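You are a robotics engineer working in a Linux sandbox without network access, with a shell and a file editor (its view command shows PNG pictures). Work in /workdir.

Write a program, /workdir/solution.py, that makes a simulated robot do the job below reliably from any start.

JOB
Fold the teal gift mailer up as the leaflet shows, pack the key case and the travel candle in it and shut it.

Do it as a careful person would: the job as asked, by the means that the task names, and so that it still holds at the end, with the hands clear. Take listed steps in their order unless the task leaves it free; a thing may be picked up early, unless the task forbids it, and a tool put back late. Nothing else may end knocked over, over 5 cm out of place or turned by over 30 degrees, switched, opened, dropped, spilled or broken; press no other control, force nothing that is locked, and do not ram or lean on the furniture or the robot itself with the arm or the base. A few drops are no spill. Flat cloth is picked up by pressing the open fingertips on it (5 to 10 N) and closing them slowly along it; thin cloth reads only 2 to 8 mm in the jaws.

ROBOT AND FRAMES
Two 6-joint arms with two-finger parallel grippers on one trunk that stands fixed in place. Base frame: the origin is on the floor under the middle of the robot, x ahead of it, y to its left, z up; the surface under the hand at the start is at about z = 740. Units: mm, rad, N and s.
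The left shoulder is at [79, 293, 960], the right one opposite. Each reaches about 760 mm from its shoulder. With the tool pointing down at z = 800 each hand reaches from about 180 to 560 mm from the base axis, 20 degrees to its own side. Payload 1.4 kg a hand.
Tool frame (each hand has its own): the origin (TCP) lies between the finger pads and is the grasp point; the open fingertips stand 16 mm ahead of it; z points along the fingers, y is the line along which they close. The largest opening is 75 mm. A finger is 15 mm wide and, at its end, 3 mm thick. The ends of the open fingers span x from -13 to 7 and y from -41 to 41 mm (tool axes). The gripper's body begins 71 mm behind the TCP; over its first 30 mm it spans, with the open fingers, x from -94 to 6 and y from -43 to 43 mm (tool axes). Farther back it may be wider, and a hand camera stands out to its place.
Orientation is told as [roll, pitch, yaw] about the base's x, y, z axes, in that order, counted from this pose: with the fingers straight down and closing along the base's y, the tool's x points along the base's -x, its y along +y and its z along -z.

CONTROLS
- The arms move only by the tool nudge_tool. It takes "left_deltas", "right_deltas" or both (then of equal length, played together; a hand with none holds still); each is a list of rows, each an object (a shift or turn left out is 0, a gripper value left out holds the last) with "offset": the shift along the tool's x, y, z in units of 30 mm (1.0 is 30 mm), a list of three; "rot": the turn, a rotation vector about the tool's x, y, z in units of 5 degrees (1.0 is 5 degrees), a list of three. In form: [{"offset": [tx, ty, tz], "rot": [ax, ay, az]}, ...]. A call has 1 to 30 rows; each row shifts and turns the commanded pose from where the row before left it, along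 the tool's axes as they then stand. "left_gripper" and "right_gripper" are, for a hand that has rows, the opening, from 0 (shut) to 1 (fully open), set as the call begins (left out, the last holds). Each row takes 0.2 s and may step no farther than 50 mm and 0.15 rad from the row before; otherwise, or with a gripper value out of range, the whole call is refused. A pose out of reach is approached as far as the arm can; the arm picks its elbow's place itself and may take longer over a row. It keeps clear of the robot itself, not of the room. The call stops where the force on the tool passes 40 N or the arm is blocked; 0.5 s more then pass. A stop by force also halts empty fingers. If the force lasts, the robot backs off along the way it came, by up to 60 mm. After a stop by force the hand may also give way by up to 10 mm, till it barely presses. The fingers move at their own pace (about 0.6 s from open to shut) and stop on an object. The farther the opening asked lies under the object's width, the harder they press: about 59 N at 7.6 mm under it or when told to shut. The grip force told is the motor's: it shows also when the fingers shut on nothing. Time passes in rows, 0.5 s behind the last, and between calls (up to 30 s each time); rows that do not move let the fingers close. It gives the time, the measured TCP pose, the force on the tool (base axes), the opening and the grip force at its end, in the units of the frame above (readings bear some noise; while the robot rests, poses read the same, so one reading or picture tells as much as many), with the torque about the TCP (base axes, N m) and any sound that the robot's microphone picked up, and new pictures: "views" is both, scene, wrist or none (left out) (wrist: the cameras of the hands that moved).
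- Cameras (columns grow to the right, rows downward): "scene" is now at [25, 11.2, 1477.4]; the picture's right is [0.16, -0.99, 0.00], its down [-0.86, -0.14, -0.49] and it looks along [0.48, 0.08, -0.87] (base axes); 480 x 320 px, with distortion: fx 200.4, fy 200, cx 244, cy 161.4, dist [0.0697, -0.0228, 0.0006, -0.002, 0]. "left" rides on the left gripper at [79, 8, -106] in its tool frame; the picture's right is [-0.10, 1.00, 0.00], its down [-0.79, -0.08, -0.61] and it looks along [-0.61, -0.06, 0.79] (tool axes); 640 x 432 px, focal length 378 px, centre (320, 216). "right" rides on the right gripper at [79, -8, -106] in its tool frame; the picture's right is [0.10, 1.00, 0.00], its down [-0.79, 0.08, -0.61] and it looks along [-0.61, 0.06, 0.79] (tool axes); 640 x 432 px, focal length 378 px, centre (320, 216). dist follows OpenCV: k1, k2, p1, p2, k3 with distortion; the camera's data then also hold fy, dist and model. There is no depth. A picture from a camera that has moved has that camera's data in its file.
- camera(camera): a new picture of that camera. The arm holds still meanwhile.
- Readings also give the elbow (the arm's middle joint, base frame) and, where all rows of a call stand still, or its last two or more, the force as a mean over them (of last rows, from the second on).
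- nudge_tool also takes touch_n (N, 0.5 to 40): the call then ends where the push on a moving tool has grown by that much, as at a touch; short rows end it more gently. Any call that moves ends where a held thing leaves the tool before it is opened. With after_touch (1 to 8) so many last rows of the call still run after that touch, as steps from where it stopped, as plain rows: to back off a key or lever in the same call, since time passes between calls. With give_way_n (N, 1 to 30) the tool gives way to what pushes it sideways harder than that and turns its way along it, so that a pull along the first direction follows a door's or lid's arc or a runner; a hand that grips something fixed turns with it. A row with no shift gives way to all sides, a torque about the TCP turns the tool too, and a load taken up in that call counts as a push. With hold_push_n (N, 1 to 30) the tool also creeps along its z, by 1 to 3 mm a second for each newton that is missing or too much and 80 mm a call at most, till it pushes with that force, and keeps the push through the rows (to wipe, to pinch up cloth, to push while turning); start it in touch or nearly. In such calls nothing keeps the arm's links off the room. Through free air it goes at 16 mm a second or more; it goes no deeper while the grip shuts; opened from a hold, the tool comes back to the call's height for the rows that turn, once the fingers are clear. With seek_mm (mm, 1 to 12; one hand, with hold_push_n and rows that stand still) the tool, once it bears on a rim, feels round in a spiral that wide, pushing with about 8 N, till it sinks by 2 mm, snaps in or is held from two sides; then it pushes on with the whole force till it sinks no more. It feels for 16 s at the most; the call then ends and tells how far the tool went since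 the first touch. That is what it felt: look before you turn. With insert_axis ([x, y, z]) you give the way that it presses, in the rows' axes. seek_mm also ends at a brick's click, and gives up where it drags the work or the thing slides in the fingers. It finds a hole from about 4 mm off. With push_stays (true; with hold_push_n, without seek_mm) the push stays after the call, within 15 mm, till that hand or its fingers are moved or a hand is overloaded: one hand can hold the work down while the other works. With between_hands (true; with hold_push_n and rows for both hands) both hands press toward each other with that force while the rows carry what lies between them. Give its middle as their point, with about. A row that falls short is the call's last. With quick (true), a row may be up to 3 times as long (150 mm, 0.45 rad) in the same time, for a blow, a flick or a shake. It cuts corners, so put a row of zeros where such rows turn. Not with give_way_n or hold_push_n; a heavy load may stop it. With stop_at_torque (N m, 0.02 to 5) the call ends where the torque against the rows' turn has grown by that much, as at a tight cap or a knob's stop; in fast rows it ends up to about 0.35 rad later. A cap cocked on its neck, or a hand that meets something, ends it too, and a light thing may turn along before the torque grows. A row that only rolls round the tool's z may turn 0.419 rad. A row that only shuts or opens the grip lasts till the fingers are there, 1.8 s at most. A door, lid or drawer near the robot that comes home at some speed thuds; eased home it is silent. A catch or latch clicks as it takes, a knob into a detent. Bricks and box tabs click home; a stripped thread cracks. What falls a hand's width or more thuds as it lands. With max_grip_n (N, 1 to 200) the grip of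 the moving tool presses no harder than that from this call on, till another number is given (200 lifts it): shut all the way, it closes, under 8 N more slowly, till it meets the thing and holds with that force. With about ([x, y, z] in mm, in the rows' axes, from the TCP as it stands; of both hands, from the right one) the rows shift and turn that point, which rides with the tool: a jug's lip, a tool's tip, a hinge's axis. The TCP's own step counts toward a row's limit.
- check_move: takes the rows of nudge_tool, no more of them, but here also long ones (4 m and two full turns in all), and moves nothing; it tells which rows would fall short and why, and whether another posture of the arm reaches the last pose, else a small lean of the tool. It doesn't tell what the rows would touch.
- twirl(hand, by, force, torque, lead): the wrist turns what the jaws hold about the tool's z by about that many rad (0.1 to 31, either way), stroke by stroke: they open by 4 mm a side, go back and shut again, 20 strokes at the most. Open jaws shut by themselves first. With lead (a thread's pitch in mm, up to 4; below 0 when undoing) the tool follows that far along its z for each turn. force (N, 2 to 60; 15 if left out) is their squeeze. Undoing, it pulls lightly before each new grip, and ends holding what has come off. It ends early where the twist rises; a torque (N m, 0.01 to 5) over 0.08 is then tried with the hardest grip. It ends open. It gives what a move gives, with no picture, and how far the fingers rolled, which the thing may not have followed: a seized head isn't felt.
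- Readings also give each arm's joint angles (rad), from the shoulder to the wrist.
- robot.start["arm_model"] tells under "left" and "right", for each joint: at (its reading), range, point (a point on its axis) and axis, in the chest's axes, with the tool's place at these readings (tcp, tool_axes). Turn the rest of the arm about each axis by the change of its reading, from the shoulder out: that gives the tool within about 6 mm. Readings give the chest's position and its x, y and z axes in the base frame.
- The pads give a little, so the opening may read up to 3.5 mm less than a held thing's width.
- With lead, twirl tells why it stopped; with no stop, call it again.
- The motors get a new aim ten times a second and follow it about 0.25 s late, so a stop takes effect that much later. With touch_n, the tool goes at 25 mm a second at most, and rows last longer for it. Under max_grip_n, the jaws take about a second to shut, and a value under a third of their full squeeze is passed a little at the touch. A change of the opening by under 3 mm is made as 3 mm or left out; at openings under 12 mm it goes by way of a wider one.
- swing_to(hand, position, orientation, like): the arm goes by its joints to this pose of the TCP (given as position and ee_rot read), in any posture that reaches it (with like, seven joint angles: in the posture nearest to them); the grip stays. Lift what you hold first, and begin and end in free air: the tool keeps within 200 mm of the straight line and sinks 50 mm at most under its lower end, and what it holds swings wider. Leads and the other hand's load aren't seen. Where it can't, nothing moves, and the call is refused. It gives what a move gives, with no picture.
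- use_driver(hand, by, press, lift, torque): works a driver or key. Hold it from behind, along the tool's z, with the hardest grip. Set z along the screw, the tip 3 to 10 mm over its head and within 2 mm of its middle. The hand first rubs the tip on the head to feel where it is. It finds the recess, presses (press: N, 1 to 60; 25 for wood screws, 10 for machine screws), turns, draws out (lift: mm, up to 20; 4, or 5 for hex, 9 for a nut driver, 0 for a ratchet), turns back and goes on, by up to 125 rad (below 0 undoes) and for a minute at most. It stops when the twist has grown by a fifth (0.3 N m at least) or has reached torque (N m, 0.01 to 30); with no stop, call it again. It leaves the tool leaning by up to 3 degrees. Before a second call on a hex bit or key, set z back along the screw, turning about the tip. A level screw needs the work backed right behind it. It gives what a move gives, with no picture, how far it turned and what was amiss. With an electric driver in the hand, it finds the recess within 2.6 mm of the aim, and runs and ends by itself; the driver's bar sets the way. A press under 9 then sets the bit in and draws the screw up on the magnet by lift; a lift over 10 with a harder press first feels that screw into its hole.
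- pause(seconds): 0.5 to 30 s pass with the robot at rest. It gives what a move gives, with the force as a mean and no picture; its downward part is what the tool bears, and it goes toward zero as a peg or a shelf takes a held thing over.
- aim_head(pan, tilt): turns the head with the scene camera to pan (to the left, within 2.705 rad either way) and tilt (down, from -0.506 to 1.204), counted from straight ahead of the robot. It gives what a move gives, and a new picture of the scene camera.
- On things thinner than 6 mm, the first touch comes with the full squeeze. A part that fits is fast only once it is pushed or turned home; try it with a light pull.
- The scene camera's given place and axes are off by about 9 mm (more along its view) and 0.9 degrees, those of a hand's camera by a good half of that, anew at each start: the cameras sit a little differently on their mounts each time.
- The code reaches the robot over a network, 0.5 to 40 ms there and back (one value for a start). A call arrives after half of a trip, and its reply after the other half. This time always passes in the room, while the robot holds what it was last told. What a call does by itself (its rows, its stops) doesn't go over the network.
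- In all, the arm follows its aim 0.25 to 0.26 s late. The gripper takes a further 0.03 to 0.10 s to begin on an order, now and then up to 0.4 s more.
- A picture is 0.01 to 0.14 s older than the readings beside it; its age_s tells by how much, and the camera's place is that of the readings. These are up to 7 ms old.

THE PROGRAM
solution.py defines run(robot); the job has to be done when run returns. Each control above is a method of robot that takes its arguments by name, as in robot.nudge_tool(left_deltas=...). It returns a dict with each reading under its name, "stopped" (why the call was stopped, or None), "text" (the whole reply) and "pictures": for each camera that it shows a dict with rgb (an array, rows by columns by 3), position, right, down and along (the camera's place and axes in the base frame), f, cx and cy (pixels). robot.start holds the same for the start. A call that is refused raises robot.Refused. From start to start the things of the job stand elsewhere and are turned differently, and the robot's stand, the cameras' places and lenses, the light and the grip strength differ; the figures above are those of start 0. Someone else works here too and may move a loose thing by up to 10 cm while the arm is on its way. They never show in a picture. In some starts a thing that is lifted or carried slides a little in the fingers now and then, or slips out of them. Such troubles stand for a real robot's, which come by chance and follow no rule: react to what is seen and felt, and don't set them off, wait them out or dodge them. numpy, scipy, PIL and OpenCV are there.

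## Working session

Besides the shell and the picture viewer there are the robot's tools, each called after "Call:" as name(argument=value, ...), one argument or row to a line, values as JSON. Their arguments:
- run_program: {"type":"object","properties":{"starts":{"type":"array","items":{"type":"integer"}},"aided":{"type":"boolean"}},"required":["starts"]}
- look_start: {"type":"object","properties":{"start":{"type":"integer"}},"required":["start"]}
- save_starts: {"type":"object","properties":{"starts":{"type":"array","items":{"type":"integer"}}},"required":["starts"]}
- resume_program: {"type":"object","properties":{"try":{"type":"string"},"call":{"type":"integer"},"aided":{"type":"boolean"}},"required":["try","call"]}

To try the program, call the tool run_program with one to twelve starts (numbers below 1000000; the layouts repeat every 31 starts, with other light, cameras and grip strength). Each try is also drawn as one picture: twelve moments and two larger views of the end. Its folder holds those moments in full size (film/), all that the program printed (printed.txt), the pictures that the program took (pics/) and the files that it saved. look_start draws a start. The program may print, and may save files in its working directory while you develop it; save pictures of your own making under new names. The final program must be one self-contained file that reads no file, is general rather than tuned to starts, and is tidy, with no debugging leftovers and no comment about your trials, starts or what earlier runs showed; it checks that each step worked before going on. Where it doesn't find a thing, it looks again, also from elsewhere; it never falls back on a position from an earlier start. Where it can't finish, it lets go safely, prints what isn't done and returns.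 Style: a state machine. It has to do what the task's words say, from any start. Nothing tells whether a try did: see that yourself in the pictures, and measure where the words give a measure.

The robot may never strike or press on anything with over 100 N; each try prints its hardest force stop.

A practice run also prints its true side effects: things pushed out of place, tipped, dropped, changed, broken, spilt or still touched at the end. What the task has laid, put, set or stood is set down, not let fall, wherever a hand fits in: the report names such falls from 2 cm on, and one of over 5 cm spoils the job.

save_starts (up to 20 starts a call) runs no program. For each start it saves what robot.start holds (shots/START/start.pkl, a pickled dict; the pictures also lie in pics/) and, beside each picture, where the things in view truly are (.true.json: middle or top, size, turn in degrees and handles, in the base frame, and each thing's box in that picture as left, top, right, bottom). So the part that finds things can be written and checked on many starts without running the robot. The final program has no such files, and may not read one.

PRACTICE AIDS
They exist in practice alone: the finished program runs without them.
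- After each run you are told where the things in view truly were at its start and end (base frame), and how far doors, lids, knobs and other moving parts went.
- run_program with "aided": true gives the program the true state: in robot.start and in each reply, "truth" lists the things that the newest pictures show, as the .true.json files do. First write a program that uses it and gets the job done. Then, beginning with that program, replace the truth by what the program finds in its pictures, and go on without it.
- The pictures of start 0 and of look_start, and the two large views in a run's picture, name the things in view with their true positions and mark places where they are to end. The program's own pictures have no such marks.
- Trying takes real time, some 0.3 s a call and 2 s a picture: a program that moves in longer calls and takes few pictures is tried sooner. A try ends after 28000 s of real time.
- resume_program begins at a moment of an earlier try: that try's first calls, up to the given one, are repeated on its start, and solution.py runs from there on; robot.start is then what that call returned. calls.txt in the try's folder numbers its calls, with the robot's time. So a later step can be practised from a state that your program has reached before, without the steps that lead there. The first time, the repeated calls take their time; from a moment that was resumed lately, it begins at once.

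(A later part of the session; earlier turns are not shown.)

```bash
cd /workdir && cat dev/lib_run.py dev/lib_fit.py
```

```text
# ---------------------------------------------------------------- the state machine

State = namedtuple('State', 'work visits loose')
STATES = {      # what a state does, how often it may be entered, and which creases may have moved when it has failed
    'survey': State('finding the blank', 4, None),
    'clear_table': State('moving the items out of the way', 9, None),
    'line_up': State('laying the blank straight', 18, None),
    'calibrate': State('measuring the blank', 4, None),
    'front_wall': State('raising the front wall', 4, ['front']),
    'back_wall': State('raising the back wall', 4, ['back']),
    'turn_round': State('turning the mailer', 3, ['back']),
    'right_ears': State('folding in the right ears', 3, ['back', ('back ear', 1), ('front ear', 1)]),
    'left_ears': State('folding in the left ears', 3, ['back', ('back ear', -1), ('front ear', -1)]),
    'left_wall': State('rolling in the left wall', 6, ['back', ('outer', -1), ('inner', -1)]),
    'right_wall': State('rolling in the right wall', 6, ['back', ('outer', 1), ('inner', 1)]),
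    'pack': State('packing the candle and the key case', 12, []),
    'left_wing': State("folding the lid's left wing", 3, [('wing', -1)]),
    'right_wing': State("folding the lid's right wing", 3, [('wing', 1)]),
    'tuck_flap': State('folding the tuck flap', 3, ['lid', 'tuck']),
    'shut': State('shutting the lid', 6, ['lid', 'tuck'])}


class Machine(Job):
    """Each state does its part, checks it and names the state that follows."""

    def __init__(self, robot):
        super().__init__(robot)
        self.clicks_before, self.packed, self.filled = 0, 0, 0.0

    def run(self, state='survey'):
        visits, failed = Counter(), False
        while state != 'done':
            visits[state] += 1
            if visits[state] > STATES[state].visits:
                print('Not done:', '; '.join(STATES[name].work for name in list(STATES)[list(STATES).index(state):]))
                return
            try:
                self.trace('==', state)
                if failed and STATES[state].loose is not None:
                    self.look_over(*STATES[state].loose)
                state, failed = getattr(self, state)(), False
            except self.mishaps as trouble:
                print('%s: %s' % (STATES[state].work, trouble))
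                self.trace('FAIL', trouble)
                failed = True
                self.let_all_go()
        print('The mailer is folded, packed and shut.')

    def let_all_go(self):
        """After a mishap: sets down what is carried and takes the hands away, the one that holds the mailer last."""
        for arm in sorted(self.arms, key=lambda arm: arm not in self.body.moved_last):
            if arm.load:
                self.attempt(self.put_back, arm)
            height = arm.tip()[2] - TABLE
            if height < 225:
                self.attempt(self.let_go, arm, arm.width + (arm.width > 1) * (16 if height < 70 else 75))
                if not self.attempt(self.play, arm.path().shift(vec(0, 0, 15) - 60 * arm.goal[1][:, 2], step=12)):
                    self.attempt(self.play, arm.path().shift((0, 0, 60), step=12))
        for arm in self.arms:
            for at in ((280, 490), (360, 420)):
                if self.attempt(self.play, self.aside(arm, *at)) and self.attempt(self.body.renew_aim, arm):
                    break

    def survey(self):
        self.hands_aside()
        self.body.aim_head(*HEAD)
        self.fit_mounts()
        self.hands_aside()
        self.find_blank()
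        self.calibrate_on_blank(LOOKS[:3])
        self.plan(self.body.look())
        return 'clear_table'

    def clear_table(self):
        views = [self.find(item) for item in self.items]
        for item, view in zip(self.items, views):
            if self.in_the_way(item, view):
                self.set_aside(item, view)
                return 'clear_table'
        return 'line_up'

    def line_up(self):
        self.find_blank()
        if apart(self.place, self.work_place) < 20:
            return 'calibrate'
        self.slide_blank()
        return 'line_up'

    def calibrate(self):
        self.calibrate_on_blank(LOOKS)
        return 'front_wall'

    def front_wall(self):
        self.raise_front()
        self.hands_off()
        self.look_over('front')
        expect(self.angles['front'] > 76, 'the front wall does not stand')
        return 'back_wall'

    def back_wall(self):
        self.raise_back()
        self.hands_off()
        self.look_over('back')
        expect(self.angles['back'] > 72, 'the back wall does not stand')
        return 'turn_round'

    def turn_round(self):
        self.face_front()
        self.hands_off()
        self.look_over('back')
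        expect(apart(self.place, vec(*FRONT_ON, -90)) < 35, 'the mailer does not face the robot')
        return 'right_ears'

    def ears(self, arm):
        names = [(wall + ' ear', -arm.side) for wall in ('back', 'front')]
        self.hold_floor(self.other(arm))
        for wall, name in zip(('back', 'front'), names):
            if self.angles[name] < 55:
                self.fold_ear(arm, wall)
        self.hands_off()
        self.look_over('back', *names)
        expect(all(self.angles[name] > 55 for name in names), 'an ear is not folded in')
        self.angles.update(dict.fromkeys(names, 86.0))

    def right_ears(self):
        self.ears(self.right)
        return 'left_ears'

    def left_ears(self):
        self.ears(self.left)
        return 'left_wall'

    def side_wall(self, arm):
        holder, outer = self.other(arm), ('outer', -arm.side)
        if self.angles[outer] < 20:
            self.hold_floor(holder)
            self.raise_side(arm)
            self.hands_off()
            self.look_over('back', outer)
            expect(self.angles[outer] > 20, 'the side wall has not come up')
        self.hold_lid(holder)
        self.fit_box(self.body.look(), ())
        if arm is self.left:
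            self.nudge_front(arm)
        if self.angles[outer] < 80:
            self.clicks_before = self.body.clicks
        (self.roll_side_again if self.angles['top', -arm.side] > 25 else self.roll_side)(arm)
        smooth = self.seat_tab(arm)
        self.release_lid(holder)
        self.hands_off()
        self.look_over('back', outer)
        expect(smooth and self.angles[outer] > 80, "the side wall's tab is not in its slot")
        self.press_side(arm, self.body.clicks == self.clicks_before)
        self.hands_off()
        self.look_over('back', outer)
        expect(self.angles[outer] > 80 and self.body.clicks > self.clicks_before, 'the side wall is not locked')
        self.angles.update({outer: 90, ('top', -arm.side): 84, ('inner', -arm.side): 95, 'front': 89, 'back': 89})

    def left_wall(self):
        self.side_wall(self.left)
        return 'right_wall'

    def right_wall(self):
        self.side_wall(self.right)
        self.hands_aside()
        self.look_over(('outer', -1))
        return 'pack' if self.angles['outer', -1] > 80 else 'left_wall'

    def pack(self):
        area = self.filled_area()
        self.trace('filled', area)
        if area > self.filled + 700:
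            self.filled, self.packed = area, self.packed + 1
        if self.packed == len(self.items):
            return 'left_wing'
        item = self.items[self.packed]
        view = self.find(item)
        grasp = self.grasp_for(item, True)
        if grasp:
            self.pick(item, grasp)
            self.put_in(grasp.arm, item, (-1, 1)[self.packed])
        else:
            self.set_aside(item, view)
        self.hands_aside()
        self.look_over()
        return 'pack'

    def wing(self, arm):
        holder, name = self.other(arm), ('wing', -arm.side)
        self.hold_wall(holder, FRONT_ON)
        self.fold_wing(arm)
        self.release_wall(holder)
        self.hands_off()
        self.look_over(name)
        expect(self.angles[name] > 72, 'a wing of the lid is not folded')

    def left_wing(self):
        self.wing(self.left)
        return 'right_wing'

    def right_wing(self):
        self.wing(self.right)
        return 'tuck_flap'

    def tuck_flap(self):
        nearer = 0 if self.leaflet is None else np.clip(520 - self.leaflet[0], 0, 32)
        self.hold_wall(self.right, (475 - nearer, -90 - 2 * nearer))
        self.fold_tuck(self.left)
        self.play(self.stand_by(self.left))
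        self.slide_box(self.right, (402, 20))
        self.release_wall(self.right)
        self.hands_off()
        self.look_over('lid', 'tuck')
        expect(self.angles['tuck'] > 35, 'the tuck flap is not folded')
        return 'shut'

    def shut(self):
        if self.angles['lid'] < 64:
            self.tuck_in(self.left)
        if self.angles['lid'] < 86:
            self.press_lid(self.left)
        self.hands_aside()
        self.look_over('lid')
        self.play(self.aside(self.right))
        expect(self.angles['lid'] > 85, 'the lid is not shut')
        return 'done'


# ---------------------------------------------------------------- the items and the table in a picture

class Item:
    """A thing to pack: its outline, the part of it that bears a print, and where it was seen last."""

    def __init__(self, name, outline, printed, height, warmth, yaws, grip_at):
        self.name, self.height, self.warmth, self.yaws, self.grip_at = name, height, warmth, yaws, grip_at
        self.outline, self.printed = np.array(outline, float), np.array(printed, float)
        self.width, self.radius = np.ptp(self.outline[:, 1]), np.linalg.norm(self.outline, axis=1).max()
        self.round = len(yaws) == 1
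        self.place = None


def make_items():
    circle, square = np.array([polar(1, a) for a in range(0, 360, 15)]), np.array([(1, 1), (-1, 1), (-1, -1), (1, -1)])
    return [Item('travel candle', 24.5 * circle, 21 * circle, 18, 0.16, [0.0], 3.5),
            Item('key case', square * (37.5, 22.5), square * (29, 13), 17, 0.038, np.arange(-90.0, 90, 6), -3.0)]


def table_like(view, grid):
    """On this grid: how much warmer in colour than the table each point is, and which points are bright enough to tell."""
    image = view.top_view(view.image, grid)
    grey = image.mean(-1)
    warmth = (image[..., 0] - image[..., 2]) / (grey + 0.03)
    usable = (grey > 0.22) & (view.top_view(view.hue, grid) < 0.2)
    plain = usable & (grey > 0.6) & (np.abs(warmth) < 0.12)
    return warmth - (np.median(warmth[plain]) if plain.any() else 0.0), usable & ((grey > 0.4) | (warmth > 0.07))


def over_surroundings(layer, usable, step):
    """What is left of the layer when its patches wider than an item, such as shadows, are taken away."""
    def blurred(values, size):
        weight = cv2.GaussianBlur(usable.astype(np.float32), (0, 0), size / step)
        return cv2.GaussianBlur(np.where(usable, values, 0).astype(np.float32), (0, 0), size / step) / (weight + 1e-4)

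    smooth = np.where(usable, blurred(layer, 3), blurred(np.minimum(layer, 0.06), 12))
    disc = cv2.getStructuringElement(cv2.MORPH_ELLIPSE, (2 * int(36 / step) + 1,) * 2)
    return layer - cv2.morphologyEx(smooth, cv2.MORPH_OPEN, disc)


def search_item(view, item, centre, within, step, yaws=None, but=()):
    """The item's (x, y, yaw) near centre that fits the picture best, and how well (1 at best)."""
    half = int(70 / step)
    grid = plane_grid(centre, half * step + step * np.ceil(within / step), step, TABLE + item.height)
    warmth, usable = table_like(view, grid)
    vote = np.clip(over_surroundings(warmth, usable, step) / item.warmth - 1, -0.6, 0.6) / 0.6
    vote = np.where(usable, vote, 0).astype(np.float32)
    for place in but:
        vote[np.linalg.norm(grid[..., :2] - place[:2], axis=-1) < 42] = 0
    foot = (view.pos[:2] - centre[:2]) * item.height / (view.pos[2] - TABLE)

    def filled(points):
        corners = cv2.convexHull(np.round((points / step + half) * 8).astype(np.int32))
        return cv2.fillConvexPoly(np.zeros((2 * half + 1,) * 2, np.float32), corners, 1, shift=3)

    best = None
    for yaw in item.yaws if yaws is None else yaws:
        top, printed = (points @ rot_z(yaw)[:2, :2].T for points in (item.outline, item.printed))
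        whole = filled(np.r_[top, top + foot])
        inside, rim = whole - filled(printed), cv2.dilate(whole, np.ones((2 * int(9 / step) + 1,) * 2)) - whole
        scores = cv2.matchTemplate(vote, inside / inside.sum() - rim / rim.sum(), cv2.TM_CCORR) / 2
        _, score, _, (i, j) = cv2.minMaxLoc(scores)
        if best is None or score > best[1]:
            best = vec(*grid[j + half, i + half, :2], yaw), score
    return best


def find_item(view, item, centre, within, but=()):
    """Searches coarsely, then finely round the best place."""
    place, _ = search_item(view, item, vec(*centre[:2]), within, 3.0, but=but)
    place, _ = search_item(view, item, place, 15, 1.5, but=but)
    return search_item(view, item, place, 4, 0.6, None if item.round else place[2] + np.arange(-6, 6.1, 1.5), but)


def free_table(view):
    """A grid over the table and which of its points show the bare top."""
    grid = plane_grid((500, 0), 640, 8.0, TABLE)
    warmth, usable = table_like(view, grid)
    return grid[..., :2], usable & (np.abs(warmth) < 0.045) & (view.top_view(view.grey, grid) > 0.55)


def near_edge(view):
    """How far ahead the table begins."""
    grid, bare = free_table(view)
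    bare = cv2.morphologyEx(bare.astype(np.uint8), cv2.MORPH_OPEN, np.ones((5, 5), np.uint8)) * (grid[..., 0] > 100)
    ahead = bare[np.abs(grid[:, 0, 1]) < 350]
    return np.percentile(grid[0, ahead.argmax(1), 0][ahead.any(1)], 20)


# ---------------------------------------------------------------- the leaflet in a picture
# Its frame: origin at the right end of its lower edge, x away from the reader, y along that edge.

LEAFLET_FOOT = vec(215, 414)
LEAFLET_LEAN = 31
LEAFLET_DRAWINGS = vec((354, 225, 36, 22), (256, 228, 28, 24), (155, 228, 28, 24), (60, 226, 28, 30), (360, 143, 26, 29),
                       (256, 146, 29, 32), (159, 146, 39, 27), (309, 60, 48, 32), (110, 53, 62, 38))   # middles, half sizes


def find_leaflet(view):
    """The (x, y, yaw) of the standing leaflet, from its teal drawings, or None."""
    spots = np.mgrid[8:410:12.0, 8:275:12.0].reshape(2, -1).T
    drawn = np.linalg.norm((spots[:, None] - LEAFLET_DRAWINGS[:, :2]) / LEAFLET_DRAWINGS[:, 2:], axis=-1).min(1) < 1
    points = np.c_[np.zeros(len(spots)), spots] @ rot_y(LEAFLET_LEAN).T
    teal = cv2.GaussianBlur(np.clip(view.hue / 0.25, 0, 1), (0, 0), 1.2)

    def match(place):
        origin, axes = box_frame(place)
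        seen = np.nan_to_num(view.sample(teal, view.project(points @ axes.T + origin)))
        return seen[drawn].mean() - seen[~drawn].mean()

    place = max(np.mgrid[400:900:30.0, -200:400:20.0, -30:31:15.0].reshape(3, -1).T, key=match)
    for size in np.repeat((16, 8, 4, 2), 4):
        place = max(place + size * (np.indices((3, 3, 3)).reshape(3, -1).T - 1) * (1, 1, 0.3), key=match)
    return place if match(place) > 0.4 else None


# ---------------------------------------------------------------- the half-folded mailer in a picture

def rim_points(outline):
    """Points along an outline, 3 mm apart, with its direction there."""
    sides = [(a + unit(b - a) * d, unit(b - a)) for a, b in zip(outline, np.roll(outline, -1, 0))
             for d in np.arange(2.0, np.linalg.norm(b - a) - 1.9, 3.0)]
    return tuple(np.c_[np.array(column), np.zeros(len(sides))] for column in zip(*sides))


RIMS = {name: rim_points(panel[3]) for name, panel in PANELS.items()}


class Shape:
    """Where the mailer is and how far each of its creases is folded."""

    def __init__(self, place, angles=None):
        self.place, self.angles = np.array(place, float), dict(angles or dict.fromkeys(CREASES, 0.0))

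    def changed(self, by):
        """A copy, changed by (x, y, yaw) and then by one number for each crease."""
        return Shape(self.place + by[:3], {name: self.angles[name] + d for name, d in zip(CREASES, by[3:])})

    def faces(self, eye):
        """For each panel the frame of its face that is turned to the eye, and 1 if that is its inner face, else -1."""
        origin, axes = box_frame(self.place)
        frames = {name: (axes @ R, origin + axes @ t) for name, (R, t) in panel_frames(self.angles).items()}
        return {name: (R, t + CARD * R[:, 2], 1) if R[:, 2] @ (eye - t) > CARD / 2 else (R, t, -1)
                for name, (R, t) in frames.items()}

    def mask(self, view, scale=1):
        mask = np.zeros(np.array(view.grey.shape) * scale, np.uint8)
        for name, (R, t, _) in self.faces(view.pos).items():
            uv = (view.project(PANELS[name][3] @ R[:, :2].T + t) + 0.5) * scale - 0.5
            cv2.fillPoly(mask, [np.round(np.clip(uv, -3000, 3000) * 8).astype(np.int32)], 1, shift=3)
        return mask


def coarse_fit(view, shape, loose):
    """Shifts the mailer and tries all angles for the loose creases, till it covers the teal in the picture."""
    vote = (view.hue > 0.3).astype(np.float32) - ((view.hue < 0.22) & (view.grey > 0.4))
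    vote = cv2.resize(vote, None, fx=2, fy=2)
    steps = np.eye(3 + len(CREASES))

    def best(changes):
        return shape.changed(max(changes, key=lambda by: vote[shape.changed(by).mask(view, 2) > 0].sum()
                                 - 0.4 * np.abs(by[3:]).sum()))

    for size in (36, 24, 24, 12, 12, 6, 6, 3, 3):
        shape = best([0 * steps[0]] + [s * size * step for s in (1, -1) for step in steps[:3] * vec(1, 1, 0.4)[:, None]])
        if size in (12, 3):
            for name in loose:
                now = shape.angles[name]
                shape = best([(angle - now) * steps[3 + CREASES.index(name)] for angle in np.r_[now, 0:121:6]])
    return shape


def fine_fit(view, shape, loose):
    """Fits the mailer's outline to the edges between teal and table. Gives the shape and the share of its outline found."""
    spread = np.r_[6, 6, 3, [10 if name in loose else 2.5 if shape.angles[name] > 10 else 0.7 for name in CREASES]]
    x = np.zeros(len(spread))
    for radius in (4, 3, 2, 2):
        now = shape.changed(x)
        mask, found, count = now.mask(view, 2).astype(np.float32), [], 0
        for name, (R, t, side) in now.faces(view.pos).items():
            uv, normals = image_normals(view, RIMS[name][0] @ R.T + t, side * RIMS[name][1] @ R.T, view.pos, view.axes)
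            covered = [view.sample(mask, (uv + d * normals) * 2 + 0.5) for d in (-2, -1, 1.2, 2.5)]
            at, rise = find_steps(view, view.red, uv, normals, radius)
            rim = (covered[0] + covered[1] > 1.8) & (covered[2] + covered[3] < 0.2) \
                & (view.sample(view.grey, uv + 3 * normals) > 0.35)
            good = rim & (rise > 0.12) & (view.sample(view.hue, at - 2 * normals) > 0.25)
            found.append((name, RIMS[name][0][good], normals[good], at[good]))
            count += rim.sum()

        def residual(d):
            faces = shape.changed(x + d).faces(view.pos)
            return np.concatenate([((view.project(p @ faces[name][0].T + faces[name][1]) - at) * n).sum(1)
                                   for name, p, n, at in found])

        step, _, r = robust_step(residual, len(x), radius / 4, spread, x)
        x = x + step
    return shape.changed(x), (np.abs(r) < 0.7).sum() / max(count, 60)


def lid_from_side(view, shape):
    """The angles of lid and tuck flap that fit the mailer's profile best, and the share of that profile which is teal."""
    def match(lid, tuck):
        angles = {'lid': lid, 'tuck': tuck}
        mask = cv2.erode(Shape(shape.place, {**shape.angles, **angles}).mask(view), None)[8:-8, 8:-8]
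        x, y, w, h = cv2.boundingRect(mask)
        profile = mask[y:y + h, x:x + w].astype(np.float32)
        score = cv2.matchTemplate(vote[y:y + h + 16, x:x + w + 16], profile, cv2.TM_CCORR).max()
        return score, angles, (score / mask.sum() + 1) / 2

    vote = np.where(view.hue > 0.3, 1, -1).astype(np.float32)
    standing = [(lid, tuck) for lid in range(-12, 63, 3) for tuck in range(0, 81, 8)]
    tucked_in = [(lid, 179 - lid) for lid in range(66, 91, 2)]
    return max((match(*option) for option in standing + tucked_in), key=lambda result: result[0])[1:]
```

```bash
cd /workdir && cat dev/lib_arm.py
```

```text
# ---------------------------------------------------------------- moving

class Failure(Exception):
    """A step did not work out."""


def expect(condition, trouble):
    if not condition:
        raise Failure(trouble)


JOINT_LAG = np.radians([0.25, 0.7, 0.55, 0.35, 0.3, 0.35])    # how far friction keeps a joint behind its aim
JOINT_STIFFNESS = vec(80, 80, 80, 10, 10, 10) * 1000            # N mm a rad
NO_PUSH = np.zeros(3)
SHORT_ROW = re.compile(r'(\w+) hand out of reach.*?row (\d+)(?:.*?short by ([\d.]+) mm)?')


class Arm:
    """One arm: its readings, its calibration and the aim that it was last given."""

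    def __init__(self, name, reply):
        self.name, self.side = name, SIDE[name]
        self.err = ERROR_MEAN.copy()
        self.mount = vec(79.47, 7.72 * self.side, -105.76), MOUNT_AXES[name]
        self.mount_fitted, self.load = False, None
        self.way = np.zeros(6)
        self.lead = np.array([-JOINT_LAG, JOINT_LAG])
        self.update(reply)
        self.restart(self.read)
        self.aim_is_known = True

    def restart(self, likely_aim):
        """Takes the pose in which the arm stands for its goal."""
        self.sent, self.q_goal, self.goal = likely_aim, self.q, (*self.pose(), NO_PUSH)
        self.aim_is_known = False

    def update(self, reply):
        n = self.name
        self.read = vec(*reply[n + '_position']), Rotation.from_euler('xyz', reply[n + '_ee_rot']).as_matrix() @ DOWN
        self.q = arm_ik(n, *self.read)
        self.width = reply[n + '_width']

    def pose(self):
        return true_pose(self.name, self.q, self.way, self.err)

    def tip(self):
        p, R = self.pose()
        return p + TIP * R[:, 2]

    def path(self, grip=None):
        return Path(self, grip)

    def camera_pose(self, q, way, err=None):
        p, R = true_pose(self.name, q, way, self.err if err is None else err)
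        return p + R @ self.mount[0], R @ self.mount[1]

    def joints_for(self, pose):
        """The joint readings at which the tool truly has this pose."""
        p, R = pose[:2]
        for _ in range(3):
            at = true_pose(self.name, arm_ik(self.name, p, R), 0.0, self.err)
            p, R = p + pose[0] - at[0], pose[1] @ at[1].T @ R
        return arm_ik(self.name, p, R)

    def reaches(self, poses, margin=0.05):
        joints = np.array([self.joints_for(pose) for pose in poses])
        return bool((joints > JOINT_LOW + margin).all() and (joints < JOINT_HIGH - margin).all())

    def eased(self, goal, margin=0.035):
        """The goal, with the hand turned about its fingertips as far as it takes to keep the joints off their limits."""
        if self.reaches([goal], margin):
            return goal
        (p, R, push), bounds = goal, (JOINT_LOW + margin, JOINT_HIGH - margin)

        def miss(q):
            at, axes = true_pose(self.name, q, 0.0, self.err)
            return np.r_[at - p + TIP * (axes - R)[:, 2], turn_of(R.T @ axes) * (0.3, 0.1, 0.3)]

        fit = least_squares(miss, np.clip(self.joints_for(goal), *bounds), bounds=bounds)
        expect(np.linalg.norm(fit.fun) < 1.6, 'the %s hand does not reach %s' % (self.name, np.round(p)))
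        return (*true_pose(self.name, fit.x, 0.0, self.err), push)

    def within_reach(self, goal):
        """The goal, drawn toward an easy pose as far as it takes to reach it."""
        easy = Site(self).goal(330, 300, 190, 0, 15)
        return next((near for near in (blend(goal, easy, t) for t in np.linspace(0, 1, 34)) if self.reaches([near])), easy)

    def can(self, goals, slack=0.0):
        """Whether the arm reaches these goals with ease and keeps its hand, wrist and camera off the trunk."""
        for p, R, _ in goals:
            for part, least_x, free_z in (((-44, 0, -166.3), 215, 985), (self.mount[0], 212, 910),
                                          ((-94, 45, -55), 175, 985), ((-94, -45, -55), 175, 985)):
                x, _, z = p + R @ part
                if x < least_x - slack and z < free_z:
                    return False
        return self.reaches(goals, 0.12)

    def jacobian(self, q):
        """How the fingertips move with each joint."""
        tips = [p + TIP * R[:, 2] for p, R in (arm_chain(self.name, q + 1e-4 * e)[-1] for e in np.eye(7, 6))]
        return (np.array(tips[:6]) - tips[6]) / 1e-4

    def lead_now(self):
        return (self.lead[0] * (1 - self.way) + self.lead[1] * (1 + self.way)) / 2 + BACKLASH * self.way

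    def aim(self, goal):
        """The pose to command next, so that the tool truly has the goal's pose and push."""
        q, push = self.joints_for(goal), goal[2]
        self.way = np.clip(self.way + (q - self.q_goal) / 0.004, -1, 1)
        self.goal, self.q_goal = goal, q
        strain = self.jacobian(q) @ push / JOINT_STIFFNESS if push.any() else 0.0
        return arm_chain(self.name, q + self.lead_now() + strain)[-1]

    def rows_needed(self, a, b):
        """How many rows it takes from one aim to the next, so that neither the tool nor a joint goes too fast."""
        swing = np.abs(arm_ik(self.name, *a) - arm_ik(self.name, *b)).max()
        return max(rows_between(a, b, 48, 8.3), int(np.ceil(swing / 0.2)))

    def row(self, aim):
        last, self.sent = self.sent, aim
        return row_between(last, aim)

    def learn_lag(self):
        """Corrects the lead of each joint that has come to rest off its goal in free air."""
        miss = self.q_goal + BACKLASH * self.way - self.q
        for j in np.flatnonzero(np.abs(miss) > 0.0006):
            if abs(self.way[j]) > 0.5:
                k = int(self.way[j] > 0)
                self.lead[k, j] = np.clip(self.lead[k, j] + miss[j], *np.sort((2 * k - 1) * vec(-1, 3.5) * JOINT_LAG[j]))
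            self.way[j] = np.sign(miss[j])


def row_between(a, b):
    return {'offset': (a[1].T @ (b[0] - a[0]) / 30).tolist(), 'rot': (turn_of(a[1].T @ b[1]) / 5).tolist()}


def rows_between(a, b, step, turn_step):
    n = max(np.linalg.norm(b[0] - a[0]) / step, np.linalg.norm(turn_of(a[1].T @ b[1])) / turn_step)
    return max(1, int(np.ceil(n - 1e-6)))


class Path:
    """The goals (position, axes, push) of one arm, one a row, and the opening for its gripper."""

    def __init__(self, arm, grip):
        self.arm, self.grip, self.goals, self.end = arm, grip, [], arm.goal

    def to(self, *goals, step=36.0, turn_step=6.5):
        for goal in goals:
            n = max(rows_between(self.end, goal, step, turn_step), int(np.ceil(np.linalg.norm(goal[2] - self.end[2]) / 5)))
            n *= not all(np.allclose(a, b) for a, b in zip(self.end, goal))
            self.goals += [blend(self.end, goal, (k + 1) / n) for k in range(n)]
            self.end = goal
        return self

    def shift(self, by, step=36.0):
        """Goes on by this much in the base frame, without pushing."""
        return self.to((self.end[0] + by, self.end[1], NO_PUSH), step=step)

    def over(self, goal, height):
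        """Goes to the goal with the fingertips at least this high over the table on the way."""
        def raised(pose):
            return pose[0] + (0, 0, max(0.0, TABLE + height - (pose[0] + TIP * pose[1][:, 2])[2])), pose[1], NO_PUSH

        first = len(self.goals)
        self.to(raised(self.end), raised(goal), goal, step=44, turn_step=7.5)
        self.goals[first:-1] = [self.arm.within_reach(way) for way in self.goals[first:-1]]
        return self

    def push(self, force):
        return self.to((*self.end[:2], vec(*force)))

    def wait(self, rows):
        self.goals += [self.end] * rows
        return self


class Site:
    """A frame on the table for one arm: u runs ahead, w out to the arm's own side and z up."""

    def __init__(self, arm, origin=(0, 0), heading=0.0):
        self.arm, self.heading = arm, heading
        self.origin, self.axes = vec(*origin[:2], TABLE), rot_z(heading) * (1, arm.side, 1)

    def goal(self, u, w, z, yaw=0.0, lean=0.0, roll=0.0, at=(0, 0), push=(0, 0, 0)):
        """The goal that has the fingertips' point at (toward the camera, outward) at this place.
        With yaw the hand's back turns outward, with roll the fingers point inward, with lean to its back."""
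        s = self.arm.side
        R = rot_z(self.heading + s * yaw) @ rot_x(-s * roll) @ rot_y(-lean) @ DOWN
        return self.origin + self.axes @ vec(u, w, z) - R @ vec(at[0], s * at[1], TIP), R, self.axes @ vec(*push)

    def of(self, point):
        return (point - self.origin) @ self.axes

    def tip(self, at=(0, 0)):
        p, R = self.arm.pose()
        return self.of(p + R @ vec(at[0], self.arm.side * at[1], TIP))


class Body:
    """Both arms and the cameras."""

    def __init__(self, robot):
        self.robot = robot
        self.left, self.right = Arm('left', robot.start), Arm('right', robot.start)
        self.arms = (self.left, self.right)
        self.reply, self.clicks, self.moved_last = robot.start, 0, ()
        self.head_fix = np.zeros(3), np.eye(3)

    def listen(self, reply):
        self.clicks += 'click' in str(reply.get('heard', ''))
        return reply

    def note(self, reply):
        self.reply = self.listen(reply)
        for arm in self.arms:
            arm.update(reply)
        return reply

    def play(self, *paths, **options):
        """Moves the arms along their paths together."""
        for path in paths:
            path.wait(max(1, *(len(p.goals) for p in paths)) - len(path.goals))
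            path.goals = [path.arm.eased(goal) for goal in path.goals]
        arms = self.moved_last = [path.arm for path in paths]
        aims = [[arm.aim(goal) for arm, goal in zip(arms, goals)] for goals in zip(*(path.goals for path in paths))]
        grips = {path.arm.name + '_gripper': float(np.clip(path.grip / 75.0, 0, 1)) for path in paths if path.grip is not None}
        for _ in range(20):
            played = [[arm.sent for arm in arms]]
            while aims and len(played) <= 30:
                n = max(map(Arm.rows_needed, arms, played[-1], aims[0]))
                played.append([blend(a, b, 1 / n) for a, b in zip(played[-1], aims[0])] if n > 1 else aims.pop(0))
            rows = {arm.name + '_deltas': [arm.row(aim) for aim in own] for arm, own in zip(arms, zip(*played[1:]))}
            reply = self.note(self.robot.nudge_tool(**rows, **grips, **options))
            why = reply['stopped'] or ''
            short = 'now the measured' not in why and SHORT_ROW.search(reply['text'])
            if 'left the tool' in why and not any(arm.load for arm in self.arms):
                idle = [arm for arm in self.arms if arm not in arms]
                aims = [row + [arm.sent for arm in idle] for row in played[int(re.search(r'row (\d+)', why)[1]):] + aims]
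                arms = arms + idle
                for arm in arms:
                    arm.sent = arm.read
            elif why and not short:
                for arm in self.arms:
                    arm.restart(arm.read)
                raise Failure(why)
            elif short:
                row, missing = int(short[2]), float(short[3] or 0)
                for arm, before, aim in zip(arms, played[row - 1], played[row]):
                    share = 1 - (arm.name == short[1]) * missing / max(np.linalg.norm(aim[0] - before[0]), missing, 1.0)
                    arm.restart(blend(before, aim, share))
                raise Failure(short[0])
            if not aims:
                return
        raise Failure('the move is stopped again and again')

    def renew_aim(self, arm):
        """In free air: gives the arm its aim outright, where a move that ended early has left it in doubt."""
        if not arm.aim_is_known:
            orientation = Rotation.from_matrix(arm.sent[1] @ DOWN).as_euler('xyz')
            self.note(self.robot.swing_to(hand=arm.name, position=arm.sent[0].tolist(), orientation=orientation.tolist(),
                                          like=self.reply[arm.name + '_joint angles']))
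            arm.aim_is_known = True

    def allows(self, arm, goals, margin=6):
        """Whether the robot lets the arm go to these goals, even a little nearer to its trunk."""
        aims = [arm.sent] + [arm_chain(arm.name, arm.joints_for((p - (margin, 0, 0), R)))[-1] for p, R, _ in goals]
        rows = [row_between(a, b) for a, b in zip(aims, aims[1:])]
        return 'fall short' not in self.robot.check_move(**{arm.name + '_deltas': rows})['text']

    def settle(self, *arms, within=0.7, tries=3):
        """Corrects the aims till the tools, free of contact, rest at their goals."""
        for _ in range(tries):
            arms = [arm for arm in arms if np.linalg.norm(arm.tip() - arm.goal[0] - TIP * arm.goal[1][:, 2]) > within]
            if not arms:
                break
            for arm in arms:
                arm.learn_lag()
            self.play(*(arm.path() for arm in arms))

    def pause(self, seconds):
        self.note(self.robot.pause(seconds=seconds))

    def aim_head(self, pan, tilt):
        self.note(self.robot.aim_head(pan=pan, tilt=tilt))

    def look(self, arm=None):
        camera = arm.name if arm else 'scene'
        view = View(self.listen(self.robot.camera(camera=camera))['pictures'][camera], arm)
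        if not arm:
            view.pos, view.axes = view.pos + view.axes @ self.head_fix[0], view.axes @ self.head_fix[1]
        return view

    def correct_head(self, view, pos, axes):
        """Learns how the scene camera sits on the head from its true pose in this view."""
        given = view.axes @ self.head_fix[1].T
        self.head_fix = self.head_fix[0] + given.T @ (pos - view.pos), given.T @ axes


# ---------------------------------------------------------------- calibration

def calibrate(arms, series):
    """Fits the arms' errors to the camera poses seen over the flat blank. Each series of such sightings
    has the blank in one place, roughly known; the fitted places are returned."""
    n, floor = len(ERROR_MEAN), np.diag(vec(0.4, 0.4, 0.4, 0.12, 0.12, 0.12) ** 2)
    seen = [(k, view, pos, R, np.linalg.cholesky(np.linalg.inv(2 * np.linalg.inv(info + 1e-3 * np.eye(6)) + floor)).T)
            for k, (_, sightings) in enumerate(series) for view, (pos, R, info) in sightings]
    rough = np.array([place for place, _ in series])

    def residual(x):
        errs, places = dict(zip(arms, x[:2 * n].reshape(2, n))), x[2 * n:].reshape(-1, 3)
        r = [((places - rough) / (7, 7, 0.6)).ravel()] + [(e - ERROR_MEAN) / ERROR_SPREAD for e in errs.values()]
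        for k, view, pos, R, weight in seen:
            (origin, axes), (p, A) = box_frame(places[k]), view.arm.camera_pose(view.q, view.way, errs[view.arm])
            r.append(weight @ np.r_[axes.T @ (p - origin) - pos, turn_of(axes.T @ A @ R.T)])
        return np.concatenate(r)

    fit = least_squares(residual, np.r_[arms[0].err, arms[1].err, rough.ravel()], method='lm', max_nfev=300)
    fit = least_squares(residual, fit.x, x_scale='jac', loss='soft_l1', f_scale=3, max_nfev=6)
    for arm, err in zip(arms, fit.x[:2 * n].reshape(2, n)):
        arm.err = err
        arm.goal = (*true_pose(arm.name, arm.q_goal, 0.0, err), arm.goal[2])
    return fit.x[2 * n:].reshape(-1, 3), np.sqrt(np.mean(fit.fun[rough.size + 2 * n:] ** 2))
```

```bash
cd /workdir && cat dev/lib_open.py
```

```text
# ---------------------------------------------------------------- finding and laying out

HEAD = (0.0, 1.05)          # pan and tilt
PIVOT = vec(0, 60, 0)       # the blank is turned about this point of it
# Height, yaw, lean and roll of a hand that looks at the blank, and the points by which the blank may be drawn along.
LOOKS = ((130, -50, 5, 0), (70, -20, 15, 20), (70, -90, 0, -10), (90, -70, 25, 10), (60, 0, 5, 35))
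PRESS_POINTS = vec(*mirrored([(0, -72), (60, -80), (105, -73), (178, -24), (178, 0), (178, 24), (120, 0), (105, 75),
                              (92, 168), (50, 168), (35, 228)]), (0, 60), (0, 228))
FRONT_ON = (420, 0)         # where the mailer is worked on once its front wall faces the robot
PACKING_LEAN = 35
CARRY_HEIGHT = 35


def pivot_of(place):
    return place[:2] + (rot_z(place[2]) @ PIVOT)[:2]


def place_with(pivot, yaw):
    return vec(*(pivot - (rot_z(yaw) @ PIVOT)[:2]), yaw)


def on_blank(points, place):
    """Which of these points of the table lie well inside the rim of the flat blank at this place."""
    card = cv2.erode(cv2.dilate(blank_mask(2.0, 250, 0), np.ones((3, 3))), np.ones((7, 7)))
    x, y = np.clip(np.round((points - place[:2]) @ rot_z(place[2])[:2, :2] / 2).astype(int) + 250, 0, 500).T
    return card[y, x] > 0


def apart(a, b):
    """About how far the mailer's rim lies apart at these two places."""
    return np.linalg.norm(a[:2] - b[:2]) + 2.5 * abs(wrap(a[2] - b[2]))


def way_through(*places):
    """Places close together, on straight lines from each of these to the next."""
    return [places[0]] + [place for a, b in zip(places, places[1:]) for place in np.linspace(a, b, int(apart(a, b) / 16) + 2)[1:]]


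class Grasp:
    """How an arm takes an item: where the hand's back faces, its lean, and how far along the item its tips lie."""

    def __init__(self, arm, heading, lean, along):
        self.arm, self.heading, self.lean, self.along = arm, heading, lean, along

    def goal(self, at, height, turned=0.0, push=0.0):
        return Site(self.arm, at, self.heading + turned).goal(self.along, 0, height, 0, self.lean, push=(0, 0, -push))

    def view_of(self, at):
        """A goal from which the hand's camera sees the item: with the hand steep if it reaches that, else drawn back."""
        steep, back = (Site(self.arm, at, self.heading).goal(self.along - 80 * np.tan(np.radians(lean)), 0, 85, 0, lean)
                       for lean in (min(self.lean, 8), self.lean))
        return steep if self.arm.can([steep]) else back


class Layout:
    """Knows where things are, and moves the flat blank and the items about."""

    def __init__(self, robot):
        self.body = Body(robot)
        self.left, self.right = self.arms = self.body.arms
        self.play, self.mishaps = self.body.play, (Failure, robot.Refused, ValueError, cv2.error)
        self.place = self.leaflet = self.work_place = self.turning_way = self.first_pivot = None
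        self.angles = dict.fromkeys(CREASES, 0.0)
        self.items = make_items()
        self.series = []

    def attempt(self, action, *args):
        """Whether the action goes through."""
        try:
            action(*args)
        except self.mishaps as trouble:
            self.trace('attempt', trouble)
            return False
        return True

    def other(self, arm):
        return self.right if arm is self.left else self.left

    def aside(self, arm, ahead=280, out=490):
        """The path that takes a hand out of the scene camera's view of the table."""
        goal = arm.within_reach(Site(arm).goal(ahead, out, 240))
        return arm.path().push(NO_PUSH).over(goal, 170 if self.angles['back'] > 10 else 90)

    def hands_aside(self, *at):
        self.play(*(self.aside(arm, *at) for arm in self.arms))

    def viewpoints(self):
        """Pictures of the table: first as things stand, then with the hands and the head elsewhere."""
        yield self.body.look()
        for pan, ahead, out in ((0, 280, 490), (0.35, 380, 570), (-0.35, 280, 330)):
            self.hands_aside(ahead, out)
            self.body.aim_head(pan, HEAD[1])
            view = self.body.look()
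            self.body.aim_head(*HEAD)
            yield view
        self.hands_aside()

    # ------------------------------------------------------------ keeping off the leaflet

    def off_leaflet(self, points):
        """How far these points keep off the leaflet, which leans back."""
        if self.leaflet is None:
            return np.inf
        corner, axes = box_frame(self.leaflet)
        points = (points - corner) @ axes
        points = points[:, :2] - points[:, 2:] * (np.tan(np.radians(LEAFLET_LEAN)), 0)
        return np.linalg.norm(points - np.clip(points, 0, LEAFLET_FOOT), axis=1).min()

    def clearest(self, ways, margin, **angles):
        """The first of these lists of places along which the mailer keeps this far off the leaflet, or else the best."""
        rim = np.concatenate([RIMS[name][0][::4] @ R.T + t for name, (R, t) in panel_frames({**self.angles, **angles}).items()])
        return max(ways, key=lambda way: min(margin, *(self.off_leaflet(rim @ R.T + p) for p, R in map(box_frame, way))))

    def plan(self, view):
        """Chooses where the blank gets its front and back walls, and along which way it is then turned to the robot."""
        self.leaflet, ahead = find_leaflet(view), max(478, near_edge(view) + 168)
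        (start,), end = self.clearest([[vec(ahead, y, 180)] for y in range(-30, -111, -10)], 28), vec(*FRONT_ON, 270)
        stops = [[]] + [[vec(end[0], y, 180), vec(end[0], y, 270)] for y in range(int(start[1]), -221, -15)]
        self.work_place = start
        self.turning_way = self.clearest([way_through(start, *between, end) for between in stops], 18, front=80, back=75)
        self.first_pivot = self.next_pivot()
        self.trace('plan', self.leaflet, start, self.turning_way[len(self.turning_way) // 2])

    def next_pivot(self):
        """Where the blank's pivot is to go: to the work place, but first to where there is room to turn."""
        miss = wrap(self.work_place[2] - self.place[2])
        pivot, yaws = pivot_of(self.work_place) - (abs(miss) > 60) * vec(25, 10), self.place[2] + np.linspace(0, miss, 25)
        offsets = sorted(np.mgrid[0:31:15, 0:101:20].reshape(2, -1).T, key=np.linalg.norm) if abs(miss) > 8 else [0]
        return pivot_of(self.clearest([[place_with(pivot - offset, yaw) for yaw in yaws] for offset in offsets], 18)[0])

    # ------------------------------------------------------------ the flat blank

    def find_blank(self):
        """Learns where the flat blank lies, and gives the picture that showed it."""
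        for view in self.viewpoints():
            place, seen = search_blank(view, (450, -30), 300, np.arange(-180, 180, 5.0))
            place, _ = search_blank(view, place, 12, place[2] + np.arange(-4, 5.0), 2.0)
            shape, _ = fine_fit(view, Shape(place), ())
            self.trace('blank', shape.place, seen)
            if seen > 0.75 and camera_over_blank(view, shape.place):
                self.place = shape.place
                return view
        raise Failure('the flat blank is not to be seen')

    def fit_mounts(self):
        """Learns how each hand's camera sits, from its fingers against the table."""
        for ahead, out, height in ((380, 330, 150), (360, 430, 110), (400, 250, 110)):
            arms = [arm for arm in self.arms if not arm.mount_fitted]
            if arms:
                self.play(*(arm.path(75).over(Site(arm).goal(ahead, out, height), 100) for arm in arms))
            for arm in arms:
                mount = fit_mount(arm.name, [self.body.look(arm)])
                arm.mount, arm.mount_fitted = mount or arm.mount, bool(mount)
                self.trace('mount', arm.mount[0], arm.mount_fitted)

    def look_goal(self, arm, height, yaw, lean, roll):
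        """A goal within reach from which the hand's camera looks as squarely at the blank as it can."""
        p, R, _ = Site(arm).goal(0, 0, height, yaw, lean, roll)
        eye, along = p + R @ arm.mount[0], R @ arm.mount[1][:, 2]
        best = pivot_of(self.place) - (eye + along * (TABLE - eye[2]) / along[2])[:2]
        best[0] = min(best[0], 430)
        goals = (Site(arm, at).goal(0, 0, height, yaw, lean, roll) for at in np.linspace(best, (380, 200 * arm.side), 12))
        return next((goal for goal in goals if arm.can([goal])), None)

    def calibrate_on_blank(self, looks):
        """Looks at the blank with both hands' cameras, and fits the arms and the scene camera to what they see."""
        before, sightings = self.place, []
        for arm in self.arms:
            for goal in filter(None, (self.look_goal(arm, *look) for look in looks)):
                self.play(arm.path(75).over(goal, 60), self.aside(self.other(arm)))
                view = self.body.look(arm)
                found = camera_over_blank(view, search_blank(view, before, 50, before[2] + np.arange(-12, 13.0, 2))[0])
                sightings += [(view, found)] if found else []
            self.play(self.aside(arm))
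        view = self.find_blank()
        head = camera_over_blank(view, self.place)
        counts = [sum(seen.arm is arm for seen, _ in sightings) for arm in self.arms]
        expect(apart(before, self.place) <= 4, 'the blank has been moved')
        expect(min(counts) >= 2, 'the blank does not show clearly')
        self.series.append((before, sightings))
        places, misfit = calibrate(self.arms, self.series)
        self.trace('calibrated', counts, places[-1], misfit)
        if misfit > 2.5:
            self.series.pop()
            raise Failure('the pictures of the blank do not agree')
        self.place = places[-1]
        origin, axes = box_frame(self.place)
        self.body.correct_head(view, origin + axes @ head[0], axes @ head[1])

    def drawing(self, arm, track):
        """The goals with which a hand presses on the blank and draws it along the track; None if out of reach."""
        pushes = np.c_[2.6 * unit(np.gradient(track, axis=0)) * (1, arm.side), np.full(len(track), -6)]
        options = ([Site(arm, at).goal(0, 0, 3, 0, lean, roll, push=push) for at, push in zip(track, pushes)]
                   for lean in (14, 26, 3, 40, -10) for roll in (12, 28))
        return next((goals for goals in options
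                     if min(self.off_leaflet(HAND_CORNERS @ R.T + p) for p, R, _ in goals) > 20 and arm.can(goals[::4])), None)

    def strokes(self):
        """Ways to draw the blank toward the work place, the best first. It takes two hands far apart to turn it."""
        miss, start = wrap(self.work_place[2] - self.place[2]), pivot_of(self.place)
        shift = self.next_pivot() - start

        def tracks(limit, slip):
            """The press points' tracks that stay on the card, even if the blank falls so many eighths of the way behind."""
            by = np.clip(miss, -limit, limit)
            places = [place_with(start + t * shift, self.place[2] + t * by) for t in np.linspace(0, 1.15, 9)]
            own = np.stack([PRESS_POINTS @ rot_z(place[2])[:2, :2].T + place[:2] for place in places], 1)
            return own[on_blank(own[:, -1], places[8 - slip])]

        for limit, slip in ((50, 2), (30, 2), (30, 0)) if np.linalg.norm(shift) < 70 else ((10, 2), (10, 0)):
            own = tracks(limit, slip)
            span = (own[:, None, :, 1] - own[None, :, :, 1]).min(-1)
            for i, k in zip(*np.unravel_index(np.argsort(-span, None)[:50], span.shape)):
                if span[i, k] > 170:
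                    yield {self.left: own[i], self.right: own[k]}
        for track in sorted(tracks(0, 0), key=lambda track: np.linalg.norm(track[0] - start)):
            yield {self.left if track[4, 1] > 0 else self.right: track}

    def slide_blank(self):
        """Makes the best stroke that the arms reach."""
        for tracks in self.strokes():
            ways = {arm: self.drawing(arm, track) for arm, track in tracks.items()}
            if all(ways.values()):
                self.play(*(arm.path(0).over((way[0][0] + (0, 0, 18), way[0][1], NO_PUSH), 50) for arm, way in ways.items()))
                self.play(*(arm.path().shift((0, 0, -18), step=9).push((0, 0, -6)).to(*way, step=16)
                            for arm, way in ways.items()))
                self.play(*(self.aside(arm, 320, 400) for arm in ways))
                return
        raise Failure('the blank is out of reach')

    # ------------------------------------------------------------ the items

    def find(self, item):
        """Learns where the item lies, and gives the picture that showed it."""
        others = [other.place for other in self.items if other is not item and other.place is not None]
        for view in self.viewpoints():
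            found = [find_item(view, item, (480, y), 300, others) for y in (-330, 0, 330)]
            scores = [score - 0.15 * (self.off_leaflet(vec((*place[:2], TABLE))) == 0) for place, score in found]
            self.trace('item', item.name, found[np.argmax(scores)][0], max(scores))
            if max(scores) > 0.5:
                item.place = found[np.argmax(scores)][0]
                return view
        raise Failure('the %s is not to be seen' % item.name)

    def room_needed(self, grid):
        """For each point of the grid, how far it lies outside the room that the mailer and the fingertips need."""
        pivot, step = self.first_pivot, grid[0, 1, 0] - grid[0, 0, 0]
        circles = [(pivot, 245), (pivot_of(self.work_place), 245)] + [(place[:2], 235) for place in self.turning_way]
        needed = np.any([np.linalg.norm(grid - centre, axis=-1) < radius for centre, radius in circles], 0).astype(np.uint8)
        for shift in np.linspace((0, 0), pivot - pivot_of(self.place), 8):
            for *_, outline in PANELS.values():
                corners = outline @ rot_z(self.place[2])[:2, :2].T + self.place[:2] + shift - grid[0, 0]
                cv2.fillPoly(needed, [np.round(corners / step).astype(np.int32)], 1)
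        return cv2.distanceTransform(1 - needed, cv2.DIST_L2, 5) * step

    def in_the_way(self, item, view):
        grid = free_table(view)[0]
        nearest = np.linalg.norm(grid - item.place[:2], axis=-1).argmin()
        return self.room_needed(grid).flat[nearest] < item.radius + 12

    def grasp_for(self, item, for_packing):
        """The best way to take the item that the robot allows, or None."""
        headings = np.arange(-180, 180, 10.0) if item.round else wrap(item.place[2] + vec(0, 180))
        leans = (PACKING_LEAN,) if for_packing else (30, 20, 40, 10, 50, 0, -12, -22)
        shifts = (0,) if for_packing or item.round else (0, 22, -22)
        options = [(abs(heading) / 3 + abs(lean - PACKING_LEAN) + 2 * abs(shift) + 150 * (arm.side * item.place[1] < 0),
                    Grasp(arm, heading, lean, shift + item.grip_at * lean / PACKING_LEAN))
                   for arm in self.arms for heading in headings for lean in leans for shift in shifts]
        for _, grasp in sorted(options, key=lambda option: option[0]):
            goals = [grasp.view_of(item.place), grasp.goal(item.place, 35), grasp.goal(item.place, 6)]
            if grasp.arm.can(goals, 12) and self.body.allows(grasp.arm, goals):
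                return grasp
        return None

    def approach(self, item, grasp):
        """Brings the open fingers just over the item, after a close look at where it lies now."""
        arm = grasp.arm
        self.play(arm.path(75).over(grasp.view_of(item.place), 100), self.aside(self.other(arm)))
        place, score = find_item(self.body.look(arm), item, item.place, 50)
        self.trace('close look', item.name, arm.name, grasp.heading, grasp.lean, place, score)
        expect(score > 0.45 and np.linalg.norm(place[:2] - item.place[:2]) < 22, 'the %s is no longer there' % item.name)
        item.place = place
        grasp.heading += 0 if item.round else wrap(place[2] - grasp.heading, 180)
        self.play(arm.path().to(grasp.goal(place, 32), step=20))
        self.body.settle(arm, within=1.5)

    def pick(self, item, grasp):
        """Takes the item. If it doesn't show clearly between the fingers, the hand first looks again from above."""
        arm = grasp.arm
        self.approach(item, grasp)
        still, score = find_item(self.body.look(arm), item, item.place, 20)
        self.trace('last look', item.name, still, score)
        if score < 0.35 or np.linalg.norm(still[:2] - item.place[:2]) > 12:
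            self.approach(item, grasp)
        self.play(arm.path().to(grasp.goal(item.place, 7), step=8))
        expect(arm.tip()[2] < TABLE + 13, 'the fingers have come down on the %s' % item.name)
        self.play(arm.path(0).wait(3), max_grip_n=30)
        self.trace('gripped', arm.tip(), arm.width)
        self.check_hold(arm, item)
        arm.load = item, arm.goal
        self.play(arm.path().shift((0, 0, 11), step=6))
        self.check_hold(arm, item)

    def check_hold(self, arm, item):
        expect(-6 < arm.width - item.width < 3, 'the %s is not in the hand' % item.name)

    def let_go(self, arm, opening):
        arm.load = None
        self.play(arm.path(opening).push(NO_PUSH).wait(2), max_grip_n=200)

    def put_back(self, arm):
        """Sets what the hand still holds down where it was taken."""
        (item, taken), arm.load = arm.load, None
        if abs(arm.width - item.width) < 6:
            self.play(arm.path().over((taken[0] + (0, 0, 12), *taken[1:]), CARRY_HEIGHT).to(taken, step=4))
            self.let_go(arm, 75)

    def free_spots(self, view, item):
        """Places on the bare table, out of the way, where the item can lie; the best come first."""
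        grid, bare = free_table(view)
        bare = cv2.morphologyEx(bare.astype(np.uint8), cv2.MORPH_CLOSE, np.ones((2, 2), np.uint8))
        bare[np.linalg.norm(grid - item.place[:2], axis=-1) < item.radius + 25] = 1
        room = np.minimum(cv2.distanceTransform(bare, cv2.DIST_L2, 5) * 8 - 5, self.room_needed(grid) - 25)
        spots = grid[room > item.radius]
        cost = np.linalg.norm(np.abs(spots) - (400, 380), axis=-1) + 0.5 * np.linalg.norm(spots - item.place[:2], axis=-1)
        return spots[np.argsort(cost)]

    def set_aside(self, item, view):
        """Carries the item, just over the table, to a free place where it is easy to take."""
        spots, grasp = self.free_spots(view, item), self.grasp_for(item, False)
        expect(grasp, 'the %s is out of reach' % item.name)
        self.pick(item, grasp)
        arm, others = grasp.arm, [other.place[:2] for other in self.items if other is not item and other.place is not None]
        for spot in spots[spots[:, 1] * arm.side > 0][:600:6]:
            track = np.linspace(item.place[:2], spot, 9)
            height = CARRY_HEIGHT if any(np.linalg.norm(track - other, axis=1).min() < 150 for other in others) else 18
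            for turned in (-grasp.heading, -grasp.heading / 2, 0):
                way = [grasp.goal(at, height, turned * k / 8) for k, at in enumerate(track)]
                if arm.can(way[2:]) and self.body.allows(arm, way, 0):
                    self.play(arm.path().to(*way, step=24, turn_step=5))
                    self.check_hold(arm, item)
                    self.play(arm.path().to(grasp.goal(spot, 12, turned), step=8).to(grasp.goal(spot, 6, turned, 1), step=3))
                    self.let_go(arm, 75)
                    self.trace('set aside', spot, turned)
                    self.play(self.aside(arm))
                    return
        raise Failure('there is no free place for the %s' % item.name)
```

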